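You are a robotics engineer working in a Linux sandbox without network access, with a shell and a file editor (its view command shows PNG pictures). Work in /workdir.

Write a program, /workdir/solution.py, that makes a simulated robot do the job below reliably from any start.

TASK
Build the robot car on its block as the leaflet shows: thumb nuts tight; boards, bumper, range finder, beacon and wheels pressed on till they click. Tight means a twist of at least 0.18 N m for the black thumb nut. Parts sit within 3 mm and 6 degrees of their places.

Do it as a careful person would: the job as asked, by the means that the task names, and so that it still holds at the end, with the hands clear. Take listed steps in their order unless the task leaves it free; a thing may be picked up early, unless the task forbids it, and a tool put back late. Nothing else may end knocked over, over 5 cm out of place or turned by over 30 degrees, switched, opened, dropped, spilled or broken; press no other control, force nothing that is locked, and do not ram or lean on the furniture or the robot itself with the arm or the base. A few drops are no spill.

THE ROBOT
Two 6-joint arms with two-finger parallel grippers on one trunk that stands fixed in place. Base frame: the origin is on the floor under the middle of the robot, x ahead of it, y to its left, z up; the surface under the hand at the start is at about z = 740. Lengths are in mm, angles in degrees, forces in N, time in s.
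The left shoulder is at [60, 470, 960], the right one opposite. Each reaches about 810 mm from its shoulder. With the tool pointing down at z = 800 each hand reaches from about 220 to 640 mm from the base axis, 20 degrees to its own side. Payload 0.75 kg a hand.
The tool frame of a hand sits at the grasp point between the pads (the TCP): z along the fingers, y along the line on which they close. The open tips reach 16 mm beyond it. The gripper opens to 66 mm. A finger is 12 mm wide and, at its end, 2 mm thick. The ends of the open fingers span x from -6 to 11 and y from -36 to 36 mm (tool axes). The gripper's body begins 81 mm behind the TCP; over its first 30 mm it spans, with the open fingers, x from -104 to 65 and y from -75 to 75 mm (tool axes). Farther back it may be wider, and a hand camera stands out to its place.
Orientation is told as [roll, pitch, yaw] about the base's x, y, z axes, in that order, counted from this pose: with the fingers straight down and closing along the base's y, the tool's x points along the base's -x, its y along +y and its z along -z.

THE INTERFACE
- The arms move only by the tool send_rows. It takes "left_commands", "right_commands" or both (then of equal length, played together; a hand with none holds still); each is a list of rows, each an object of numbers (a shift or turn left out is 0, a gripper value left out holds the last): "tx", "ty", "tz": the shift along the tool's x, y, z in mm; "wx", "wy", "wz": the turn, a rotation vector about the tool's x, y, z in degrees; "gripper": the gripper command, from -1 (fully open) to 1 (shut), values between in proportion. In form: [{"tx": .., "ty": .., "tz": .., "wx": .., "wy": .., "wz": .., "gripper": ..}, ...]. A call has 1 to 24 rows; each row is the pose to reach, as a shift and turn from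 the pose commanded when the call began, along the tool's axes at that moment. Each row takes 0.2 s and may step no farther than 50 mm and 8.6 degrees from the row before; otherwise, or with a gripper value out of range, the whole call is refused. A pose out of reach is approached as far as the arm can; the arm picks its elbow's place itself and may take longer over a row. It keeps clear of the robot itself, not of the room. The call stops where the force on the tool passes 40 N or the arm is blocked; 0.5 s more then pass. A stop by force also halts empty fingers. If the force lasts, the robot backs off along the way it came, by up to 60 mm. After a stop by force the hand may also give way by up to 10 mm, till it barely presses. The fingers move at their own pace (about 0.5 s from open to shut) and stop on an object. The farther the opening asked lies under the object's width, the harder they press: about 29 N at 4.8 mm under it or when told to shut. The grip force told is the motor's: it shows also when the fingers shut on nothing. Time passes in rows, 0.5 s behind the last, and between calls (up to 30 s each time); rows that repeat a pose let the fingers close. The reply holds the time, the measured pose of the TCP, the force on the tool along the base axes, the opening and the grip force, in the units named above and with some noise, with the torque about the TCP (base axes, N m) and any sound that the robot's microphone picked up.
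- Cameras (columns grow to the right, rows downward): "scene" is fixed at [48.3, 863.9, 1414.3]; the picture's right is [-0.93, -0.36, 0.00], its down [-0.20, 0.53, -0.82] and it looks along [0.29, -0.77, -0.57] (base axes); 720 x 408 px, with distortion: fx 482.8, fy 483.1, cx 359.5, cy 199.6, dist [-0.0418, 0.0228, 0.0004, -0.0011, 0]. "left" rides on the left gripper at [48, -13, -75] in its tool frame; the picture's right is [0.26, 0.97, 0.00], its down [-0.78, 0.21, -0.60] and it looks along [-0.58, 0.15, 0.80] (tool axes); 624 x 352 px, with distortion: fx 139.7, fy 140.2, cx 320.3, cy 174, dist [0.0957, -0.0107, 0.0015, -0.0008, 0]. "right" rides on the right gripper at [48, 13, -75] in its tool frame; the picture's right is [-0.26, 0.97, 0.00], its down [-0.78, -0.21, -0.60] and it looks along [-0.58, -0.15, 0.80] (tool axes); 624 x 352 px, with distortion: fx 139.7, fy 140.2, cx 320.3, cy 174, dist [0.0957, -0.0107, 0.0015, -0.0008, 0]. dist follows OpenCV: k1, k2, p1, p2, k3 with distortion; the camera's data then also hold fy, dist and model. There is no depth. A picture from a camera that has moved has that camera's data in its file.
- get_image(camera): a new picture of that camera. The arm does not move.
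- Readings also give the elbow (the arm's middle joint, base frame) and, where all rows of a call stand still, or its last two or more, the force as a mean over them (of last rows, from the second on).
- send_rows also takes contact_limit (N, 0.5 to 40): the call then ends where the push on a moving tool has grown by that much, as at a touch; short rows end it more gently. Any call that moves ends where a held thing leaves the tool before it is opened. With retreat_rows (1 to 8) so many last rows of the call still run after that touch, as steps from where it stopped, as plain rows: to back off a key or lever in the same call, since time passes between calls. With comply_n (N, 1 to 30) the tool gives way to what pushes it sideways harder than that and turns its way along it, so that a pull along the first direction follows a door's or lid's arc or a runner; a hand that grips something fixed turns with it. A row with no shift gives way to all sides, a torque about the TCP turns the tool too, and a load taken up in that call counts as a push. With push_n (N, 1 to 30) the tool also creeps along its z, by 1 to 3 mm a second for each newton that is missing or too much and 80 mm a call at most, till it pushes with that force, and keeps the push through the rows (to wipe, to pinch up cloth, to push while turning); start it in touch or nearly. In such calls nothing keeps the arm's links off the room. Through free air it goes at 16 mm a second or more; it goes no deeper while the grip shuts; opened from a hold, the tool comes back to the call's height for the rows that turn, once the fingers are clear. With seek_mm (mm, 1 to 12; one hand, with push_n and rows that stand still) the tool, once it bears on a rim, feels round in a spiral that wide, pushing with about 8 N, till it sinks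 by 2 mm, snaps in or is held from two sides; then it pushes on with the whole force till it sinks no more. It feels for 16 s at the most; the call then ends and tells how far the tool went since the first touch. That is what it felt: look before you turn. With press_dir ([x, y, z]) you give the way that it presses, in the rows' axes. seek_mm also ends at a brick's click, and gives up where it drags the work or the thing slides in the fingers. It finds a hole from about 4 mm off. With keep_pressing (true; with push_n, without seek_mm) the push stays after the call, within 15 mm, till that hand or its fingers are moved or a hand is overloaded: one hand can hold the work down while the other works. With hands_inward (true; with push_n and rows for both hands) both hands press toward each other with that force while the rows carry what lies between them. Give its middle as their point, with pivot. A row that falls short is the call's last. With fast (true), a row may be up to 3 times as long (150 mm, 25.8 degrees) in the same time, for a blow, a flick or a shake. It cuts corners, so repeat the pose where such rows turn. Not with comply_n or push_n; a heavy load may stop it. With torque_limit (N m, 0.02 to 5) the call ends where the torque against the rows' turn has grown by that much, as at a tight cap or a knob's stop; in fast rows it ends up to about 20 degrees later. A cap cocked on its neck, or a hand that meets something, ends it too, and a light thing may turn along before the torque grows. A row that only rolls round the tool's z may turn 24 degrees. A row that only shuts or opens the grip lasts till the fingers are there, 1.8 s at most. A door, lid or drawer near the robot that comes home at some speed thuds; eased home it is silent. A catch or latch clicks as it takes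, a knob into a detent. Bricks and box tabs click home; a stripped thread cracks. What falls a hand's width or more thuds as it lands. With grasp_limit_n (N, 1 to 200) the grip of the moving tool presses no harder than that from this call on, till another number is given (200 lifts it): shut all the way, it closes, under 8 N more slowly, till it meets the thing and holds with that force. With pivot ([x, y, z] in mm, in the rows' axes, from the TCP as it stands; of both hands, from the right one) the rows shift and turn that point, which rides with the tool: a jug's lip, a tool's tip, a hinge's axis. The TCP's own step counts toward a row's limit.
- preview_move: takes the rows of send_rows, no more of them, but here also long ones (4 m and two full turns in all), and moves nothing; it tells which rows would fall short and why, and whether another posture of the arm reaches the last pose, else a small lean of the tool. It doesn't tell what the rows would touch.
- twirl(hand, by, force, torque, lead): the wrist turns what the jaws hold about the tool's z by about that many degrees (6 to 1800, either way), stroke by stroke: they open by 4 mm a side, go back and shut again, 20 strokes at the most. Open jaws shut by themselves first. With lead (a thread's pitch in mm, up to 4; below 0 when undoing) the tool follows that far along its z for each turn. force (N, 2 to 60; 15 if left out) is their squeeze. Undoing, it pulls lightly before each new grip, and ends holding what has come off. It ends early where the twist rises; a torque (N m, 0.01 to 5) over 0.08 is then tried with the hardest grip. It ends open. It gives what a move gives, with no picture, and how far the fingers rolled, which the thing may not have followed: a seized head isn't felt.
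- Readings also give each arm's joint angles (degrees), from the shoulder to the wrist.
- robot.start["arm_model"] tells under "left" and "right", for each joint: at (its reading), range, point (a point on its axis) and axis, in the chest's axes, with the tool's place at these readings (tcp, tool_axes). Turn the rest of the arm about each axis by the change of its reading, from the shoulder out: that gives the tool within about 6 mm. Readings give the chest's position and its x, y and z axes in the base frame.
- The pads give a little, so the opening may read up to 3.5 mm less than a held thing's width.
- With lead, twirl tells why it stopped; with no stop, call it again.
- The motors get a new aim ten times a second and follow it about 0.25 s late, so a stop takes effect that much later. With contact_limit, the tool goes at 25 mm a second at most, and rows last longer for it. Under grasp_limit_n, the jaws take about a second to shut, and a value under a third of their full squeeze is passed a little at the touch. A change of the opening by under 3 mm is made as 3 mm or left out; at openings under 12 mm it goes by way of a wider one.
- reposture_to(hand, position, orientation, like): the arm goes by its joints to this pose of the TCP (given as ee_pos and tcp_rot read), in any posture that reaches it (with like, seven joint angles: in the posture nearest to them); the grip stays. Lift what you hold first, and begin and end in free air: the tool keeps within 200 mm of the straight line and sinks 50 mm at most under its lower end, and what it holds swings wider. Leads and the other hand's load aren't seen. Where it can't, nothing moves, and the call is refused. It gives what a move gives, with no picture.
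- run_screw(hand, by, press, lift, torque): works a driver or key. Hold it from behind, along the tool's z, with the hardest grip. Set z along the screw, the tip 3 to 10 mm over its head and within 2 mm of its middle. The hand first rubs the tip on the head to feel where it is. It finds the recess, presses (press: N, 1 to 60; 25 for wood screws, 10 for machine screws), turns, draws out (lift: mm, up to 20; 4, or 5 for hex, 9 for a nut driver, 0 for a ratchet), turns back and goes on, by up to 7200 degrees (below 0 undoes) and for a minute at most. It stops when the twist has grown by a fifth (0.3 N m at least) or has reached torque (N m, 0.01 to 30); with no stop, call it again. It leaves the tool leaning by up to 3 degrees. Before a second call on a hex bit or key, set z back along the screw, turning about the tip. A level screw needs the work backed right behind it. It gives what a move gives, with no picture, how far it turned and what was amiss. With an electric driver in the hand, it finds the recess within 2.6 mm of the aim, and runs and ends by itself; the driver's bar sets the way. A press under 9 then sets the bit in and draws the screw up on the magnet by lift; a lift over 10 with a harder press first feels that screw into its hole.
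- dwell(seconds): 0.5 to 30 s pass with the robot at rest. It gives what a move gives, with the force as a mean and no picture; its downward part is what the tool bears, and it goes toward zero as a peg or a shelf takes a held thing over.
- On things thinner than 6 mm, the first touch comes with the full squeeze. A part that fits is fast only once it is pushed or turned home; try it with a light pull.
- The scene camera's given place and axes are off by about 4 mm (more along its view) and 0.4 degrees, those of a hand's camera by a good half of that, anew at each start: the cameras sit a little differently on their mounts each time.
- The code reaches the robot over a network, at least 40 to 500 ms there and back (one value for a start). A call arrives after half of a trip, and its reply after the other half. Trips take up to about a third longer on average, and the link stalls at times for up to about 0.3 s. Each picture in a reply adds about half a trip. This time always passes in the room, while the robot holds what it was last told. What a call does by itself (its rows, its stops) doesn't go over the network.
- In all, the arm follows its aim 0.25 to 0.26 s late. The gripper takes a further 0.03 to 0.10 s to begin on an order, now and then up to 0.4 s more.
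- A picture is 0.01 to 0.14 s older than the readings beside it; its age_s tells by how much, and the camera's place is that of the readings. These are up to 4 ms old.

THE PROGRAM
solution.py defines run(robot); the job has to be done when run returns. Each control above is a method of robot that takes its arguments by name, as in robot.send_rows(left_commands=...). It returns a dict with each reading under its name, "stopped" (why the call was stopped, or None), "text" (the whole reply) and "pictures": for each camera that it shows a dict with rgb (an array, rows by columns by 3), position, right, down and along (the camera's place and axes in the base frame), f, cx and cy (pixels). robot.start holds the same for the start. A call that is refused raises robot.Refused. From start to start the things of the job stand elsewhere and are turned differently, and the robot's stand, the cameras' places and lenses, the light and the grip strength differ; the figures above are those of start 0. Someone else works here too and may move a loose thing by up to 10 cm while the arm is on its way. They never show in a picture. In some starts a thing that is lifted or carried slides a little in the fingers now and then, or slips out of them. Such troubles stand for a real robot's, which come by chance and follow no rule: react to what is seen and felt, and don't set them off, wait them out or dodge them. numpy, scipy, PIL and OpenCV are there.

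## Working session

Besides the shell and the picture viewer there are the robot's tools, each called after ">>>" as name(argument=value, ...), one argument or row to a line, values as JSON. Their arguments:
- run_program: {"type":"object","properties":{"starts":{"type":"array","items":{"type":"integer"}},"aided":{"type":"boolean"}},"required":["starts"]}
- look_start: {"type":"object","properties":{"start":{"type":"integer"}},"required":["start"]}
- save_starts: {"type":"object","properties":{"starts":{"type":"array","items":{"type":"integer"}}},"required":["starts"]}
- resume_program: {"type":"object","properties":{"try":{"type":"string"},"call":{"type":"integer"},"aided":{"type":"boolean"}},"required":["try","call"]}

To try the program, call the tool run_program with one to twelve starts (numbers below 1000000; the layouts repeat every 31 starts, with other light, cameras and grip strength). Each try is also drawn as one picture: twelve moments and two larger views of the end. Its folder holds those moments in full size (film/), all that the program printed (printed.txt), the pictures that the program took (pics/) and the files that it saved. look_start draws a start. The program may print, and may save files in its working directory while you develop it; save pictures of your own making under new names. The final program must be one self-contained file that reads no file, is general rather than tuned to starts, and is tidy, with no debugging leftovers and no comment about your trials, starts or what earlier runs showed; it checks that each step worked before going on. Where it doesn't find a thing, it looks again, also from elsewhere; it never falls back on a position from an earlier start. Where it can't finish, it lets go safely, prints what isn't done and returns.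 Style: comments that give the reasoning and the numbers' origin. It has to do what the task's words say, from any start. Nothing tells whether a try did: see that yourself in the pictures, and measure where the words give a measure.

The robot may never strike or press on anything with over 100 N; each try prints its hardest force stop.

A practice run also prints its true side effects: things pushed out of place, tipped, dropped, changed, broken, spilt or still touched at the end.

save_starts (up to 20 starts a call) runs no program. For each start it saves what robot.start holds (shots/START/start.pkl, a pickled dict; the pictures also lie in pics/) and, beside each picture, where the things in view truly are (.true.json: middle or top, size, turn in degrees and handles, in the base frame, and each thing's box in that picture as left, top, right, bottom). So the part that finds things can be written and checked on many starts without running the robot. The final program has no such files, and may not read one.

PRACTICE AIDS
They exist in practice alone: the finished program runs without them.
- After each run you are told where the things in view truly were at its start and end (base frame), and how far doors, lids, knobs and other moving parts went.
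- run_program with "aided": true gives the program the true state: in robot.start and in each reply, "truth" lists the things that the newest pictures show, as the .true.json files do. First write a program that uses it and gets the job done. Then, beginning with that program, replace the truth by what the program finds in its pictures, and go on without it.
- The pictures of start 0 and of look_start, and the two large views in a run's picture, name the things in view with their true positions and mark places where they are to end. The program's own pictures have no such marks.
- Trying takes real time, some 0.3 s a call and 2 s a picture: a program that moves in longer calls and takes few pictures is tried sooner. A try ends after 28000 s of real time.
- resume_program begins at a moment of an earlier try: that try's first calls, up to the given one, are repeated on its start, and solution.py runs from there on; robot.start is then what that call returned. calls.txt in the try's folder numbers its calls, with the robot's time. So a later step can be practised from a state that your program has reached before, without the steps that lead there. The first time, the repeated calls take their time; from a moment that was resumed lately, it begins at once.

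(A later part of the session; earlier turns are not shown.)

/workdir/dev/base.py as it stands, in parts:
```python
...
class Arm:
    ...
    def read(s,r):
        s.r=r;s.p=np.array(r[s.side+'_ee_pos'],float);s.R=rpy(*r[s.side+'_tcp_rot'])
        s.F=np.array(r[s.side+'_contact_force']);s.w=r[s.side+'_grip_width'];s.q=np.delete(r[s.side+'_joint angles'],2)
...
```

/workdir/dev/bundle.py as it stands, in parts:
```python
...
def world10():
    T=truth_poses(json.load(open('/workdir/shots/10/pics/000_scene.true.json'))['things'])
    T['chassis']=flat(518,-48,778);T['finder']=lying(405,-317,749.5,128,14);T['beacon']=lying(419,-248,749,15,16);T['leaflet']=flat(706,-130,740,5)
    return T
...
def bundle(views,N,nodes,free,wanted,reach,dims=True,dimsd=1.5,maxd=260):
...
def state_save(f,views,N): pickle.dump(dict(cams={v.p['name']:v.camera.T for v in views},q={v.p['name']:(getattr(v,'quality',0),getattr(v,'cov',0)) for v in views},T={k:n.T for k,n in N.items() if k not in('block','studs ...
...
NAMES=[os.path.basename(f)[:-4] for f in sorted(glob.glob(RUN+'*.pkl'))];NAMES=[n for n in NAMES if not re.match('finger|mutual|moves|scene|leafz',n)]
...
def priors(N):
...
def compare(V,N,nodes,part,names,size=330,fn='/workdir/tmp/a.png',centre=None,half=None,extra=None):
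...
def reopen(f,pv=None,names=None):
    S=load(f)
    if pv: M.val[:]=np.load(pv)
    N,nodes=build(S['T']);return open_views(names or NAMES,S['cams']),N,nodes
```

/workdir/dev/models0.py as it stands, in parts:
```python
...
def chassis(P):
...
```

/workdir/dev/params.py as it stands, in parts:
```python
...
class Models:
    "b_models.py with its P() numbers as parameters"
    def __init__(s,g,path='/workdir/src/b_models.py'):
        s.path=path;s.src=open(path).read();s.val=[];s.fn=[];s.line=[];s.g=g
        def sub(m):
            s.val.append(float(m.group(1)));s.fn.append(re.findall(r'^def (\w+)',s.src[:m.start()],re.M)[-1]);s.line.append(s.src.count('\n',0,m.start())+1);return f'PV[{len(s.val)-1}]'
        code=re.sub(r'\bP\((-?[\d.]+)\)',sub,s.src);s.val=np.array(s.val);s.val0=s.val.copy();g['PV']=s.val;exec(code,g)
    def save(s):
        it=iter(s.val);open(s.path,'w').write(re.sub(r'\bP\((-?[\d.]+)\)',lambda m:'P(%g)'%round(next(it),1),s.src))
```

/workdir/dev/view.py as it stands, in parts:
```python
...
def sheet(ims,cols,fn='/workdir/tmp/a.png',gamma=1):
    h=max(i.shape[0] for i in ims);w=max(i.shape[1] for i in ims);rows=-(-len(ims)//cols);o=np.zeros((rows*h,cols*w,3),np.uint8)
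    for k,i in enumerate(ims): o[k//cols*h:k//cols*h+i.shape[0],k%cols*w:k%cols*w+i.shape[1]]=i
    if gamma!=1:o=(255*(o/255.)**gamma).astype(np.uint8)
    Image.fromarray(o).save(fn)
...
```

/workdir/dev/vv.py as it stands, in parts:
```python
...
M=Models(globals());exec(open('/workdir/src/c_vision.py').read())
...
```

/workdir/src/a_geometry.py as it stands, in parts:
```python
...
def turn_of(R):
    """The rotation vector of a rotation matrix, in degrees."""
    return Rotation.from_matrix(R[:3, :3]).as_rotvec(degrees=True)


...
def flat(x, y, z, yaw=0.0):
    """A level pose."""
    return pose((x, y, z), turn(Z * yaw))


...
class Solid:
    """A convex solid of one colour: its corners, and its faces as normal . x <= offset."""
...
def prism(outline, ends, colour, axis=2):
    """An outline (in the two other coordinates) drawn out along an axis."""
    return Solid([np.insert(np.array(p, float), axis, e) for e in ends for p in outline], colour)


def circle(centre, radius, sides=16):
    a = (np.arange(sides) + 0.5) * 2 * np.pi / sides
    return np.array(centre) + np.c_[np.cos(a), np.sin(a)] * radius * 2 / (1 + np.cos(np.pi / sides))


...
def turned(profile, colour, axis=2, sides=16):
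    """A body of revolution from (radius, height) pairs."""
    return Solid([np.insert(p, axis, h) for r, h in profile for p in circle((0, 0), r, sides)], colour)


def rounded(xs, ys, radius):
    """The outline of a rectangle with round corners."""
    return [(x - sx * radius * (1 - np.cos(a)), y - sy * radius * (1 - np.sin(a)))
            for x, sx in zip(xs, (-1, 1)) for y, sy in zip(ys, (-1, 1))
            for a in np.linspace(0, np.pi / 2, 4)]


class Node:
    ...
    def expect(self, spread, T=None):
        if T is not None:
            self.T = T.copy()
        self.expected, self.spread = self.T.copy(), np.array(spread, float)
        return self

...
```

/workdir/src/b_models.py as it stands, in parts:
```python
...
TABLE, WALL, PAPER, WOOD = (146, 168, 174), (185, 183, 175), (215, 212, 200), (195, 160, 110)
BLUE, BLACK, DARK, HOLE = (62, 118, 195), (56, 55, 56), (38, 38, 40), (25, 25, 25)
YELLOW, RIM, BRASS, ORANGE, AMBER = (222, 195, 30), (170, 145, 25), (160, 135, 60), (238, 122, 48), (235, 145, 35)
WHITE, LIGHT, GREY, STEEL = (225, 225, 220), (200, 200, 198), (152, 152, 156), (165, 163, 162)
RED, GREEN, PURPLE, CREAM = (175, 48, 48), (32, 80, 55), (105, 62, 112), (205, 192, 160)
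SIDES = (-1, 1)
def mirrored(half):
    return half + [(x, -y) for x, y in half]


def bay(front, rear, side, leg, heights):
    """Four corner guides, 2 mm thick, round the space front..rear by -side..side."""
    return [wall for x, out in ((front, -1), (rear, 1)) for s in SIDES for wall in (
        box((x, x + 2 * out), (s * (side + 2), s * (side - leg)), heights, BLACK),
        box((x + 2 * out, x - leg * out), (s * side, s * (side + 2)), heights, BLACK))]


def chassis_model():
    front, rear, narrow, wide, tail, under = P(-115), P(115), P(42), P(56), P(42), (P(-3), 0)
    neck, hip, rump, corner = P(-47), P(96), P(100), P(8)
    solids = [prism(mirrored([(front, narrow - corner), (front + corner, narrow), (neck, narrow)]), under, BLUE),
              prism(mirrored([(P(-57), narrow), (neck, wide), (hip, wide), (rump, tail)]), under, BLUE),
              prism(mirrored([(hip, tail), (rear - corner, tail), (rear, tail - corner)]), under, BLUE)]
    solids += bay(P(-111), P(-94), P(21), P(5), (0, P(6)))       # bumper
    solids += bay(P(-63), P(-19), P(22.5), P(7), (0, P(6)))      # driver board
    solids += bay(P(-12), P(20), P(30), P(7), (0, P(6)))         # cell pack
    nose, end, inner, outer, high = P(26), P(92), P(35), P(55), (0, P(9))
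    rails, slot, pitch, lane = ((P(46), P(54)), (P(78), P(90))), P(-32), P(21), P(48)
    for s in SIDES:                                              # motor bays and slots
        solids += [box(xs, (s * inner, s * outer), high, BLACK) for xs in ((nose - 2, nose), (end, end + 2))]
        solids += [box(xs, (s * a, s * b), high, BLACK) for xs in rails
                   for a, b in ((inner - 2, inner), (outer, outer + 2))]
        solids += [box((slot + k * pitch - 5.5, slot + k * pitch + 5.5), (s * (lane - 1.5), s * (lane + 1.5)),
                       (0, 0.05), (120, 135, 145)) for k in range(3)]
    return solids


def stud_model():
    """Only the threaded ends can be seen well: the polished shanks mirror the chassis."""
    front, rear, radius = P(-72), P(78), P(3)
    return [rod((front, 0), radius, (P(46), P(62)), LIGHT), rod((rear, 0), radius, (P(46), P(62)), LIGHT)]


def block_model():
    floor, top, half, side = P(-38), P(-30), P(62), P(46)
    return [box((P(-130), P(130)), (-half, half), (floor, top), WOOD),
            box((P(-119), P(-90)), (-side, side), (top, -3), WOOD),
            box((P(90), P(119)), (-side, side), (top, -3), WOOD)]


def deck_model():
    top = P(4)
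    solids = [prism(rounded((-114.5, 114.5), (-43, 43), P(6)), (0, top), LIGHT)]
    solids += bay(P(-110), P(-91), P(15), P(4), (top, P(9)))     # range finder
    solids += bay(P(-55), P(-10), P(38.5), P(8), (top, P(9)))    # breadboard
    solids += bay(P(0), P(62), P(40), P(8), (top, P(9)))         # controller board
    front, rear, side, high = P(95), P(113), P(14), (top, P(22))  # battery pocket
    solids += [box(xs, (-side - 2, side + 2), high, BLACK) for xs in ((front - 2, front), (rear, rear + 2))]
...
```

View /workdir/tmp/a.png

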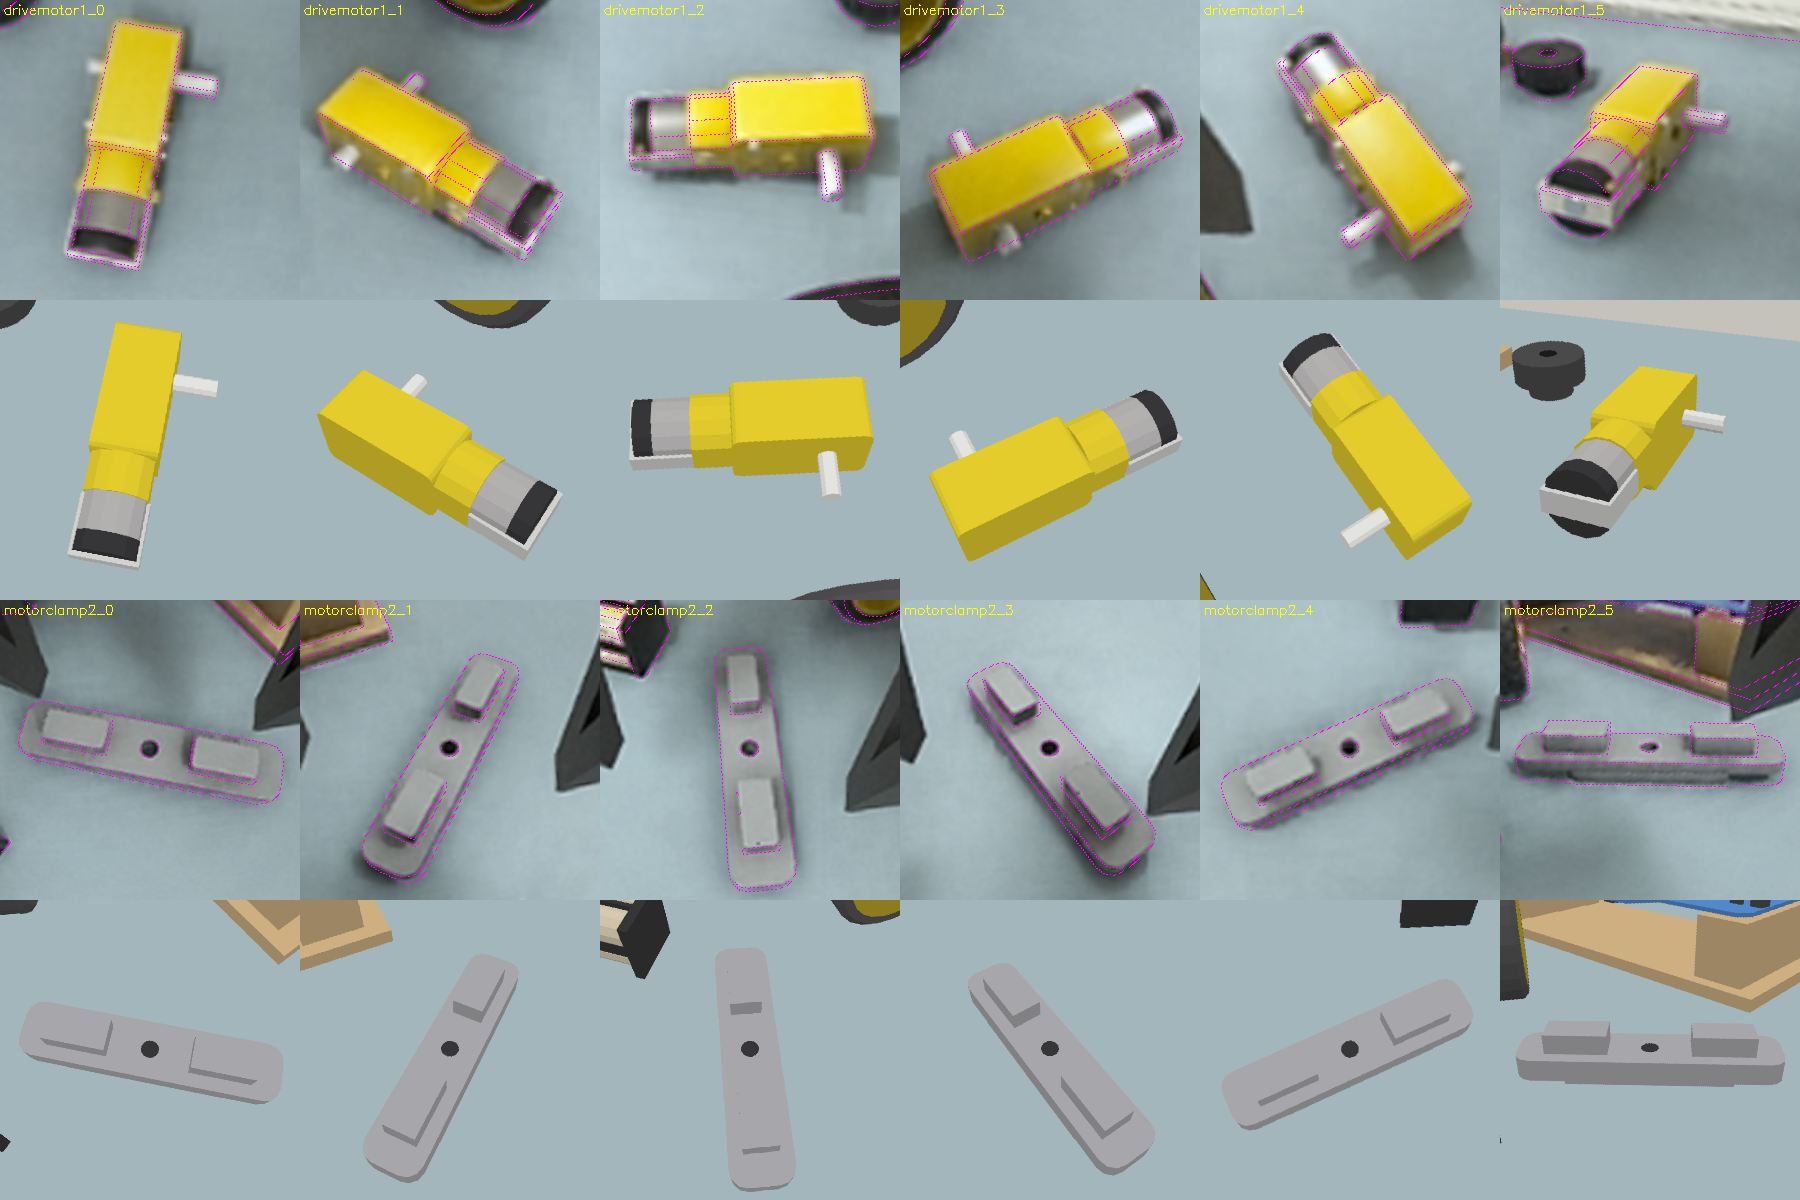

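View /workdir/tmp/b.png

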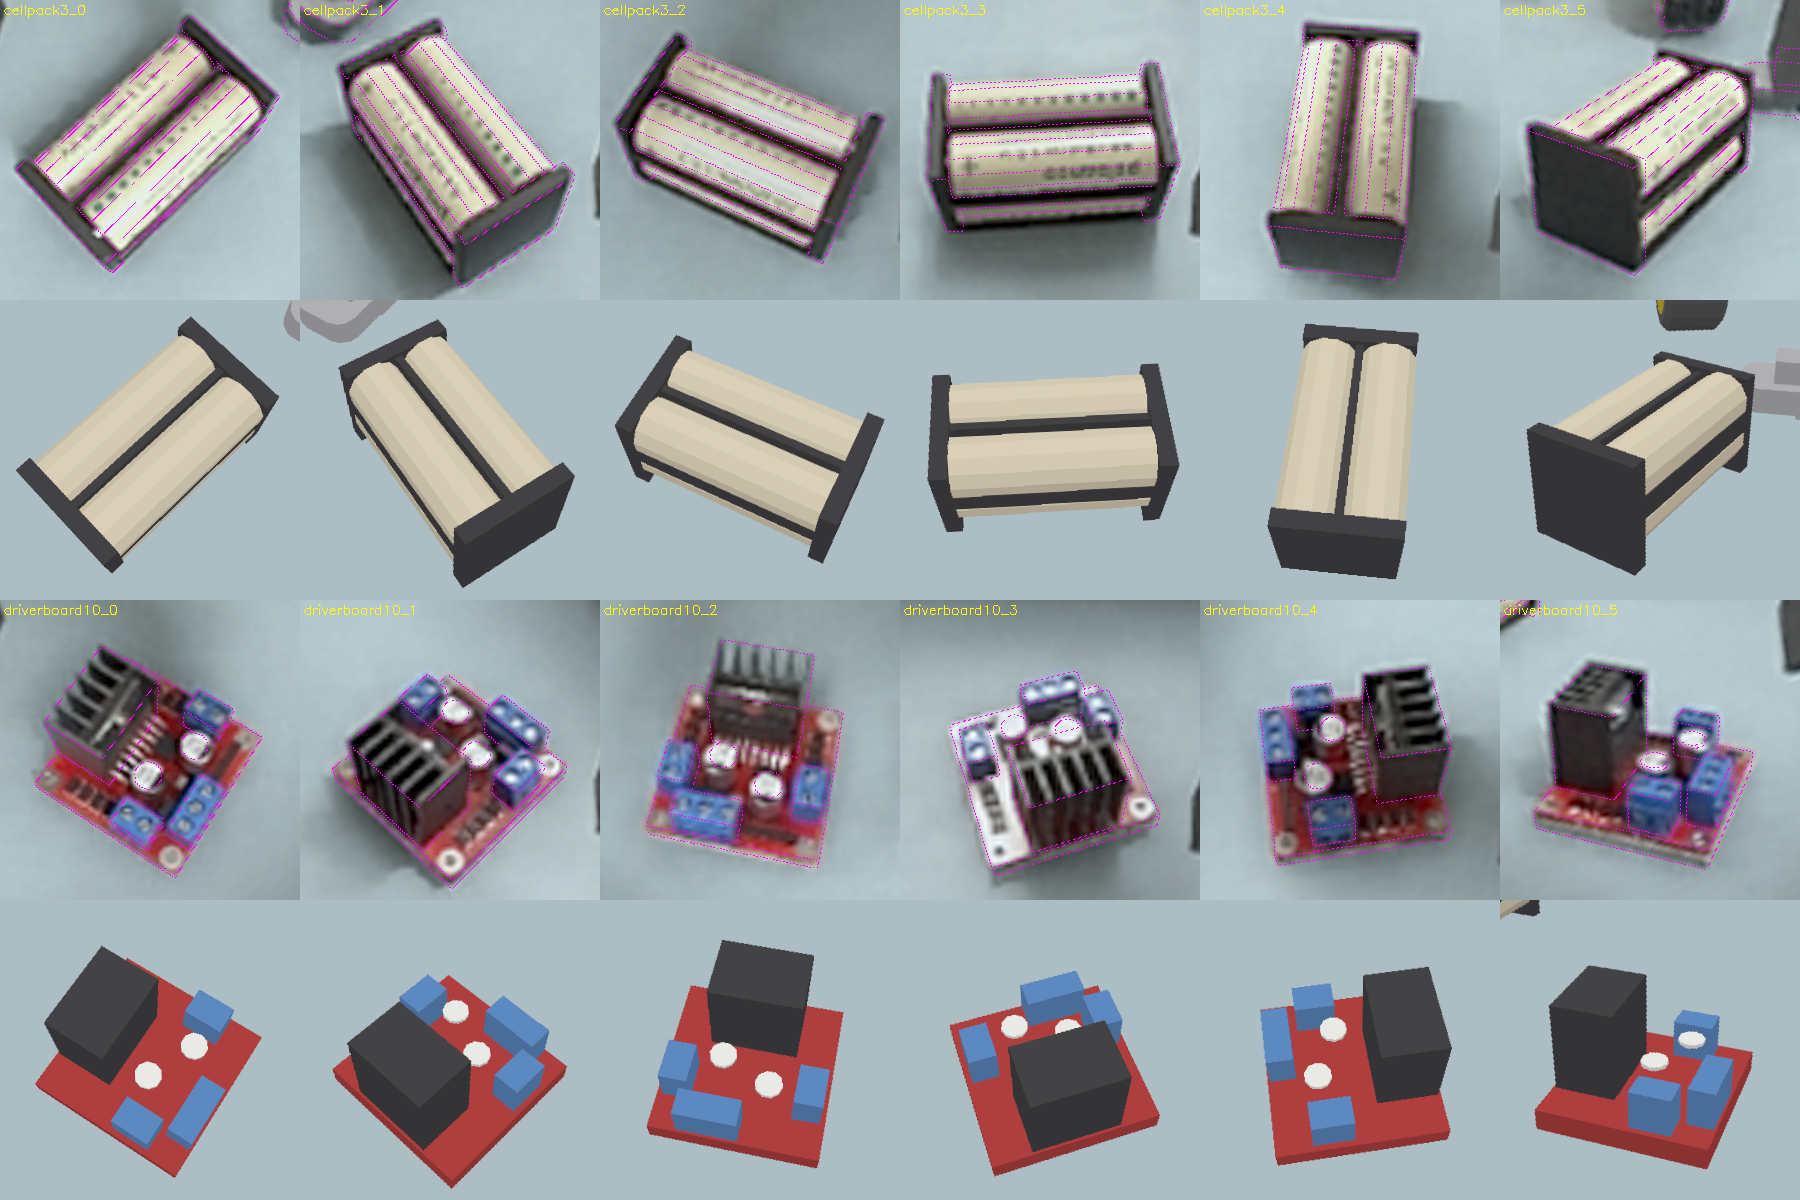

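```bash
cd /workdir && cat > tmp/t5.py <<'E'
exec(open('dev/bundle.py').read())
V,N,nodes=reopen('tmp/b4.pkl','tmp/pv4.npy',[n for n in NAMES if re.match('bump|blackthumbnut13|contr|kitb|purple|range|beac|kitwheel9|shorts',n)])
f=lambda part,pre,n=12:compare(V,N,nodes,part,[f'{pre}_{k}' for k in range(6)],290)[:n]
sheet(f('bumper','bumper11',6)+f('nut1','blackthumbnut13',6)+f('controller','controllerboard15')+f('breadboard','kitbreadboard14',6),6,gamma=.75)
sheet(f('battery','purplebattery7',6)+f('finder','rangefinder16',6)+f('beacon','beacon17',6)+f('wheelR','kitwheel9',6)+f('short','shortspacer4',6),6,'tmp/b.png',gamma=.7)
E
python tmp/t5.py
```

```text
(no output)
```

View /workdir/tmp/a.png

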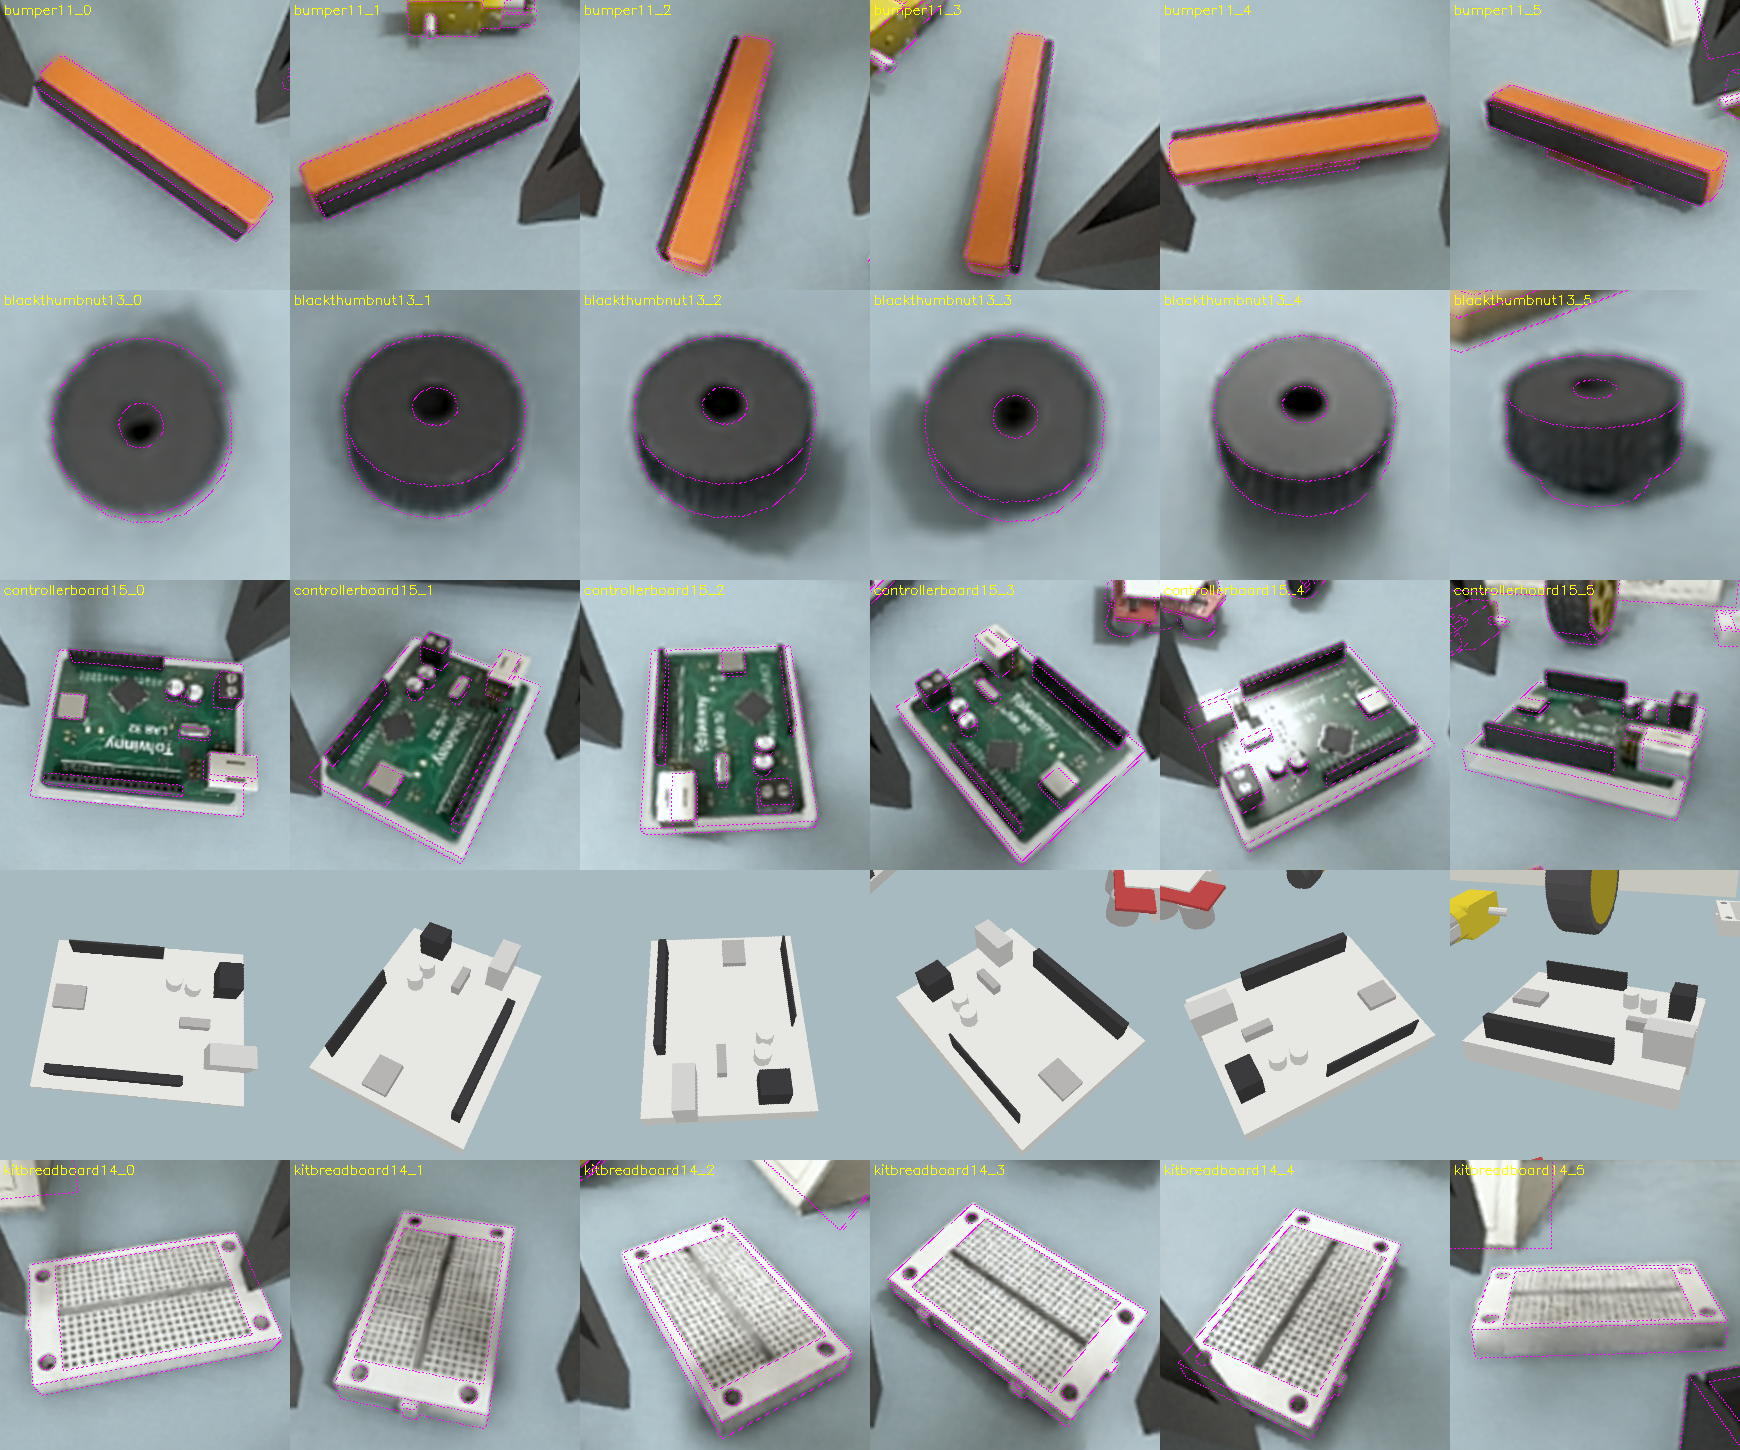

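View /workdir/tmp/b.png

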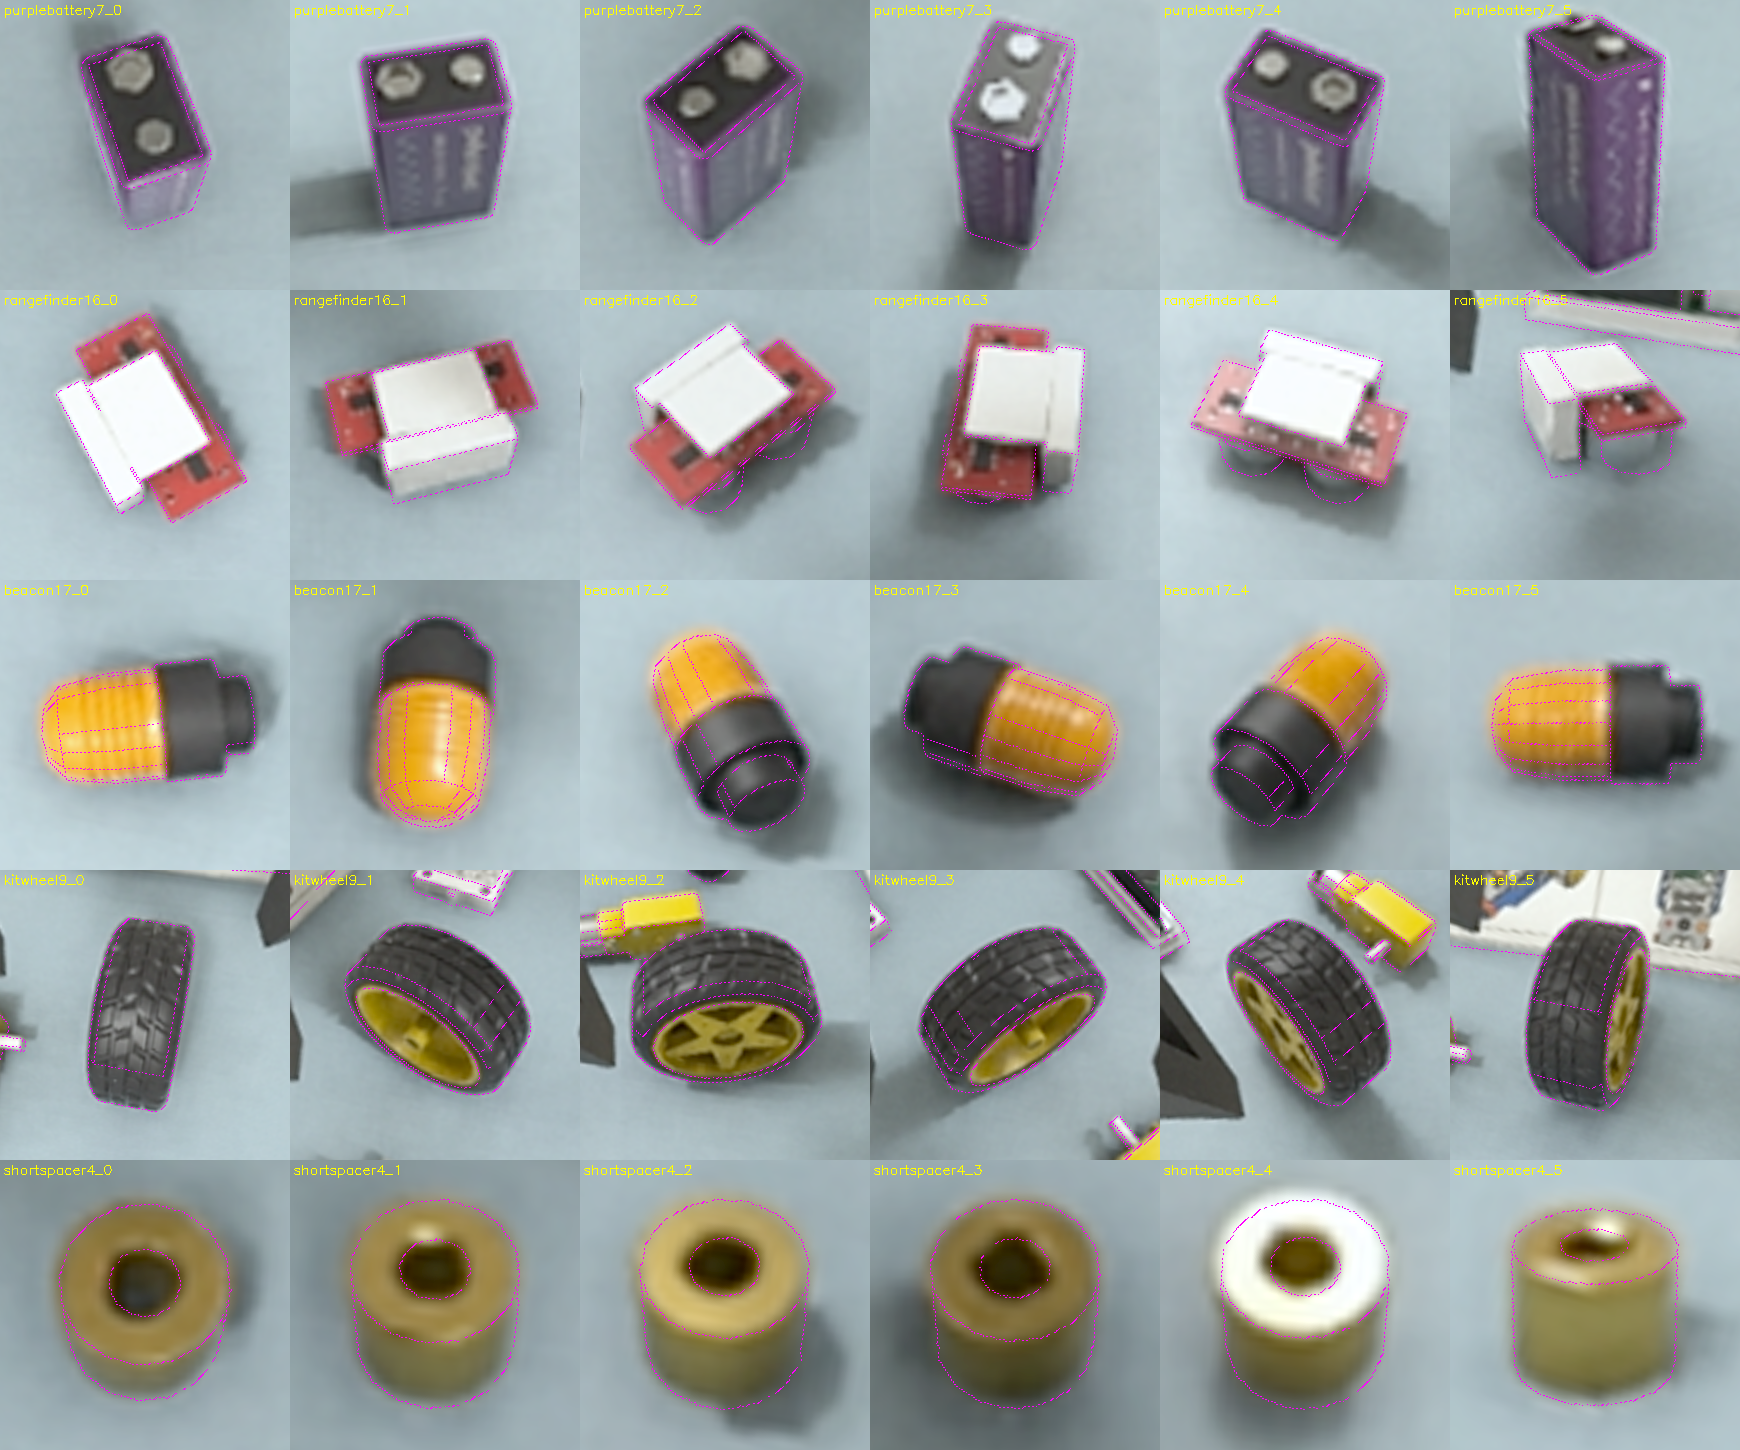

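```bash
cd /workdir && python - <<'E'
import re
s=open('src/b_models.py').read()
head=s[:s.index('def chassis_model')]
body='''def chassis_model():
    end, narrow, wide, under = P(113), P(40), P(55), (P(-2.5), 0)
    neck, hip, rump, corner = P(-45), P(92), P(104), P(6)
    solids = [prism(mirrored([(-end, narrow - corner), (corner - end, narrow), (end - corner, narrow),
                              (end, narrow - corner)]), under, BLUE),
              prism(mirrored([(P(-57), narrow), (neck, wide), (hip, wide), (rump, narrow)]), under, BLUE)]
    solids += bay(P(-110), P(-94), P(21), P(5.5), (0, P(5)))         # bumper
    solids += bay(P(-63.5), P(-18.5), P(22.5), P(7.5), (0, P(5.5)))  # driver board
    solids += bay(P(-11.5), P(21.5), P(30), P(8.5), (0, P(9)))       # cell pack
    nose, tail, inner, outer, high = P(24.3), P(91), P(32), P(52), (0, P(8))
    rails, slot, pitch, lane = ((P(44), P(52)), (P(71), P(89))), P(-28.5), P(20), P(45.5)
    for s in SIDES:                                                  # motor bays and slots
        solids += [box(xs, (s * inner, s * outer), high, BLACK) for xs in ((nose - 2, nose), (tail, tail + 2))]
        solids += [box(xs, (s * a, s * b), high, BLACK) for xs in rails
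                   for a, b in ((inner - 2, inner), (outer, outer + 2))]
        solids += [box((slot + k * pitch - 5.5, slot + k * pitch + 5.5), (s * (lane - 1.5), s * (lane + 1.5)),
                       (0, 0.05), (120, 135, 145)) for k in range(3)]
    return solids


def stud_model():
    """Only the threaded ends can be seen well: the polished shanks mirror the chassis."""
    radius, ends = P(3), (P(44), P(57))
    return [rod((s * 75, 0), radius, ends, LIGHT) for s in SIDES]


def block_model():
    floor, top, half, side, end, inner, outer = P(-43.8), P(-36.6), P(52), P(44.6), P(127), P(87), P(116.6)
    return [box((-end, end), (-half, half), (floor, top), WOOD)] + [
        box((s * inner, s * outer), (-side, side), (top, -3), WOOD) for s in SIDES]


def deck_model():
    top = P(4.5)
    solids = [prism(rounded((-114.5, 114.5), (-43, 43), P(6)), (0, top), LIGHT)]
    high = (top, P(10))
    solids += bay(P(-111.8), P(-93.6), P(15), P(5.5), high)          # range finder
    solids += bay(P(-58.8), P(-12.9), P(39), P(8.5), high)           # breadboard
    solids += bay(P(-4), P(58.4), P(40), P(8.5), high)               # controller board
    front, rear, side, tall = P(91.6), P(110.7), P(14), (top, P(22.5))   # battery pocket
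    solids += [box(xs, (-side - 2, side + 2), tall, BLACK) for xs in ((front - 2, front), (rear, rear + 2))]
    solids += [box((front, rear), (s * side, s * (side + 2)), tall, BLACK) for s in SIDES]
    centre = (P(-74.8), P(-30))                                      # beacon ring
    inner, outer = circle(centre, P(6.6), 10), circle(centre, P(8.9), 10)
    solids += [prism([inner[k - 1], inner[k], outer[k - 1], outer[k]], high, BLACK) for k in range(10)]
    paint, y, barb, head, shaft = (top, top + 0.05), P(28.4), P(-74.2), P(9), P(3)
    solids += [prism([(P(-83), y), (barb, y - head), (barb, y + head)], paint, (215, 45, 40)),
               box((barb, P(-67.2)), (y - shaft, y + shaft), paint, (215, 45, 40))]
    return solids + [rod((s * 75, 0), 3.5, paint, (95, 90, 85)) for s in SIDES]


def motor_model(s):
    """s is the side of the car that it goes on; the long end of its shaft points there."""
    half, neck, can, cap, flats, strap = P(9.2), P(-4.6), P(-15.5), P(-25.6), P(8.5), P(9.2)

    def barrel(xs, radius, colour):
        return prism(np.clip(circle((0, 11), radius), (-flats, 0), (flats, 23)), xs, colour, 0)

    low, high, r = P(7.7), P(14.2), P(9.6)
    return [prism(rounded((neck, P(32.4)), (0, P(21.8)), 2.5), (-half, half), YELLOW, 1),
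            barrel((can, neck), P(10.3), YELLOW), barrel((cap, can), r, STEEL), barrel((P(-30.7), cap), r, DARK),
            box((P(-32.2), can), (-strap, strap), (low, high), LIGHT),
            rod((P(21), 11), 2.7, (s * P(-14), s * P(21.6)), WHITE, 1, 10)]


def clamp_model():
    half, under, top, block_end = P(11), 5, P(10), P(31)
    tab, inner, outer = P(6), P(16), P(40)
    return [prism(rounded((-half, half), (-51, 51), P(6.3)), (under, top), GREY),
            box((-half, half), (-block_end, block_end), (0, under), GREY),
            rod((0, 0), P(3.5), (top, top + 0.05), DARK)] + [
        box((-tab, tab), (s * inner, s * outer), (top, 18), (165, 165, 168)) for s in SIDES]


def cells_model():
    half, end, inside, apart, radius, top = P(15.3), P(29), P(24.8), P(8), P(7.2), P(29.6)
    return ([box((-half, half), (s * inside, s * end), (0, top), DARK) for s in SIDES]
            + [rod((s * apart, z), radius, (-inside, inside), CREAM, 1, 12) for z in (7.5, 22.4) for s in SIDES]
            + [box((-1.5, 1.5), (-inside, inside), (0, P(28)), DARK),
               box((-half, half), (-inside, inside), (P(11.5), P(19)), DARK)])


def driver_model():
    top, high, blue, sink, caps = P(5.7), P(15.8), (60, 105, 170), P(11.4), P(16)
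    sides, inner, outer = (P(2), P(12.2)), P(13), P(20)
    return [box((-21.5, 21.5), (-21.5, 21.5), (0, 4), (150, 145, 135)),
            box((-21.5, 21.5), (-21.5, 21.5), (4, top), (150, 35, 35)),
            box((P(-20.8), P(-5.1)), (-sink, sink), (top, P(29.3)), DARK),
            box((P(14), P(21)), (P(-14.3), P(1.1)), (top, high), blue),
            rod((P(3.3), P(-5.9)), 3.3, (caps - 1, caps), WHITE, sides=10),
            rod((P(8.8), P(6.5)), 3.3, (caps - 1, caps), WHITE, sides=10)] + [
        box(sides, (s * inner, s * outer), (top, high), blue) for s in SIDES]


def bumper_model():
    half, under, end, strip = P(6.9), P(6.5), P(50), P(48.5)
    return [prism(rounded((-half, half), (-end, end), 2), (under, P(20)), ORANGE),
            box((P(-10.9), -half), (-strip, strip), (P(7.6), P(18.7)), BLACK),
            box((-7, 7), (-20, 20), (0, under), ORANGE)]


def spacer_model(length):
    return [rod((0, 0), P(7.6), (0, length), BRASS), rod((0, 0), P(3.4), (length, length + 0.05), (70, 55, 25))]


def nut_model():
    under, top = P(5), P(15)
    return [rod((0, 0), P(12.6), (under, top), BLACK, sides=20), rod((0, 0), 7, (0, under), BLACK),
            rod((0, 0), 3, (top, top + 0.05), (15, 15, 15))]


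def controller_model():
    half, end, tray, top, header = P(30.2), P(39), 8, 9.6, P(17.7)
    x, y, r = P(11.4), P(7.6), P(7)
    return [box((-half, half), (-end, end), (0, tray), WHITE),
            box((P(-27), P(27)), (P(-35.5), P(35.5)), (tray, top), GREEN),
            box((P(-25.7), P(-23)), (P(-15.7), P(32.2)), (top, header), DARK),
            box((P(23.3), P(26)), (P(-5.9), P(32)), (top, header), DARK),
            box((P(-19), P(-7)), (P(-40), P(-24)), (top, P(20.4)), LIGHT),
            box((P(10.2), P(20.7)), (P(-36), P(-27)), (top, P(19.2)), DARK),
            box((P(0.2), P(9.7)), (P(23.6), P(34)), (top, 12), STEEL),
            rod((P(14), P(-11)), 3.2, (top, 15), WHITE, sides=10),
            rod((P(13), P(-18.3)), 3.2, (top, 15), WHITE, sides=10),
            box((P(-3.8), P(-0.2)), (P(-25), P(-14)), (top, 13), STEEL),
            prism([(x - r, y), (x + r, y), (x, y - r), (x, y + r)], (top, top + 1.5), (70, 70, 72))]


def breadboard_model():
    half, end, top, field, outer, hole_x, hole_y = P(22), P(38), P(9.8), P(29.2), P(19.3), P(16), P(33.3)
    paint, nub, nubs = (top, top + 0.05), P(20.3), (0, P(7))
    return ([box((-half, half), (-end, end), (0, top), WHITE),
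             box((-2, 2), (-end - 1.5, -end), nubs, WHITE),
             box((-outer, outer), (-field, field), paint, (182, 182, 178)),
             box((-1.2, 1.2), (-field, field), (top, top + 0.1), (120, 120, 116))]
            + [box((-half - 1.5, -half), (s * nub - 2, s * nub + 2), nubs, WHITE) for s in SIDES]
            + [rod((a * hole_x, b * hole_y), 2.3, paint, (110, 108, 102), sides=8) for a in SIDES for b in SIDES])


def battery_model():
    half, end, top = P(8.5), P(13), P(46)
    return [prism(rounded((-half, half), (-end, end), 2), (0, top), PURPLE),
            box((1.2 - half, half - 1.2), (1.2 - end, end - 1.2), (top, top + 0.05), BLACK)] + [
        rod((0, s * 6.4), 3.3, (top, top + 2), STEEL, sides=8) for s in SIDES]


def finder_model():
    foot, sole, back, board, half, plate = P(14), P(7), P(9), P(3), P(22.4), P(12)
    return [box((P(-8), back), (-foot, foot), (0, sole), WHITE),
            box((board + 1.6, back), (-plate, plate), (sole, P(24.3)), WHITE),
            box((board, board + 1.6), (-half, half), (P(8.4), P(28)), RED)] + [
        rod((s * 13, 18.2), 8, (-9.5, board), (125, 128, 128), 0, 12) for s in SIDES]


def beacon_model():
    plug, base, radius, top = P(4.8), P(13.5), P(8.4), P(31.7)
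    return [rod((0, 0), P(6), (0, plug), BLACK), rod((0, 0), P(9), (plug, base), BLACK),
            turned([(radius, base), (radius, top - 7), (0.85 * radius, top - 3.3), (0.5 * radius, top - 0.8),
                    (0.1, top)], AMBER)]


def wheel_model(s):
    """About its axle; the spokes face side s of the car."""
    half, shoulder, tread, wall, rim = P(12.8), P(10), P(32.5), P(29.7), P(25.7)
    return [turned([(wall, -half), (tread, -shoulder), (tread, shoulder), (wall, half)], (66, 64, 66), 1, 24),
            rod((0, 0), rim, (-half - 0.05, half + 0.05), RIM, 1, 24)]


def leaflet_model():
    """An A3 card, from the middle of its lower edge; it leans back by 30 degrees."""
    return [prism([(0, 0), (2, 0), (150.5, 257), (148.5, 257)], (-210, 210), PAPER, 1)]


def finger_model(s):
    """In the tool's axes, from the inner face of its tip; s is its side. The wedge comes first."""
    tip, waist, root, grey = 16, P(-30), P(-55), (62, 62, 62)
    back, front, thick = P(-2), P(7.5), P(1.2)
    back_waist, front_waist, inner_waist, outer_waist = P(-20), P(19), P(3), P(18)
    back_root, inner_root, outer_root = P(-30), P(5.5), P(25)
    at_waist = [(x, s * y, waist) for x in (back_waist, front_waist) for y in (inner_waist, outer_waist)]
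    knuckle = circle((P(15), P(-48)), P(11), 12)
    return [Solid([(x, s * y, tip) for x in (back, front) for y in (0, thick)] + at_waist, grey),
            Solid(at_waist + [(x, s * y, root) for x in (back_root, 15) for y in (inner_root, outer_root)], grey),
            prism(knuckle, (s * inner_root, s * outer_root), grey, 1),
            box((P(-21), P(19)), (s * P(7), s * P(26)), (-82, root), grey)]
'''
open('src/b_models.py','w').write(head+body)
E
sed -i "s/T\['chassis'\]=flat(518,-48,778);/T['chassis']=flat(512,-50.2,783.8);T['bumper']=T['bumper']@flat(2,0,0);T['deck']=T['deck']@flat(.5,0,0);/" dev/bundle.py
cat > tmp/t2.py <<'E'
exec(open('dev/bundle.py').read())
V,N,nodes=reopen('tmp/b4.pkl');T0=world10()
for k in('chassis','bumper','deck'): N[k].T=T0[k]
N['finder'].T=N['finder'].T@flat(.5,0,0)
W=[n for n in nodes if n.name not in('table','leaflet')]
for v in V: v.blur=.9;v.camera.expect([3,3,3,1,1,1])
for r,d in((4,0),(3,1),(3,1),(3,1)):
    free=priors(N);N['chassis'].spread[:3]=2,2,2
    for k in('deck','bumper'): N[k].spread[0]=1
    sd=bundle(V,N,nodes,free,W,r,d,dimsd=.15);print(N['chassis'].T[:3,3],turn_of(N['chassis'].T))
state_save('tmp/b5.pkl',V,N);np.save('tmp/pv5.npy',M.val)
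for fn in dict.fromkeys(M.fn): print(fn,' '.join(f'{o:g}>{v:.1f}' for o,v,f in zip(M.val0,M.val,M.fn) if f==fn and abs(o-v)>.35))
sheet(compare(V,N,nodes,'deck',['cardeck6_15','cardeck6_16','cardeck6_17'],580,half=130)[:3]+compare(V,N,nodes,'chassis',['chassis_right_13','chassis_right_15','chassis_left_0'],580,half=130,centre=(0,0,0))[:3],3,gamma=.7)
E
python tmp/t2.py
```

```text
rms 0.261 weight 35582.0 of 186640 dims step 0.0 K [-0.  0.  0.  0. -0.  0.]
[511.97 -50.2  783.89] [ 0.01 -0.   -0.01]
rms 0.246 weight 37508.0 of 186533 dims step 0.61 K [ 0.  0.  0.  0. -0.  0.]
[512.01 -50.14 783.82] [ 0.01 -0.01 -0.02]
rms 0.245 weight 37598.0 of 186309 dims step 0.11 K [ 0.  0.  0.  0. -0.  0.]
[512.   -50.14 783.82] [ 0.01 -0.01 -0.01]
rms 0.245 weight 37557.0 of 186245 dims step 0.05 K [ 0.  0.  0.  0. -0.  0.]
[512.   -50.13 783.82] [ 0.01 -0.01 -0.02]
chassis_model 
stud_model 
block_model 
deck_model 
motor_model 
clamp_model 
cells_model 15.3>14.8 28>27.6 11.5>12.1
driver_model 
bumper_model 
spacer_model 
nut_model 
controller_model -35.5>-35.9 35.5>36.0
breadboard_model 
battery_model 
finder_model 
beacon_model 
wheel_model 
finger_model 
```

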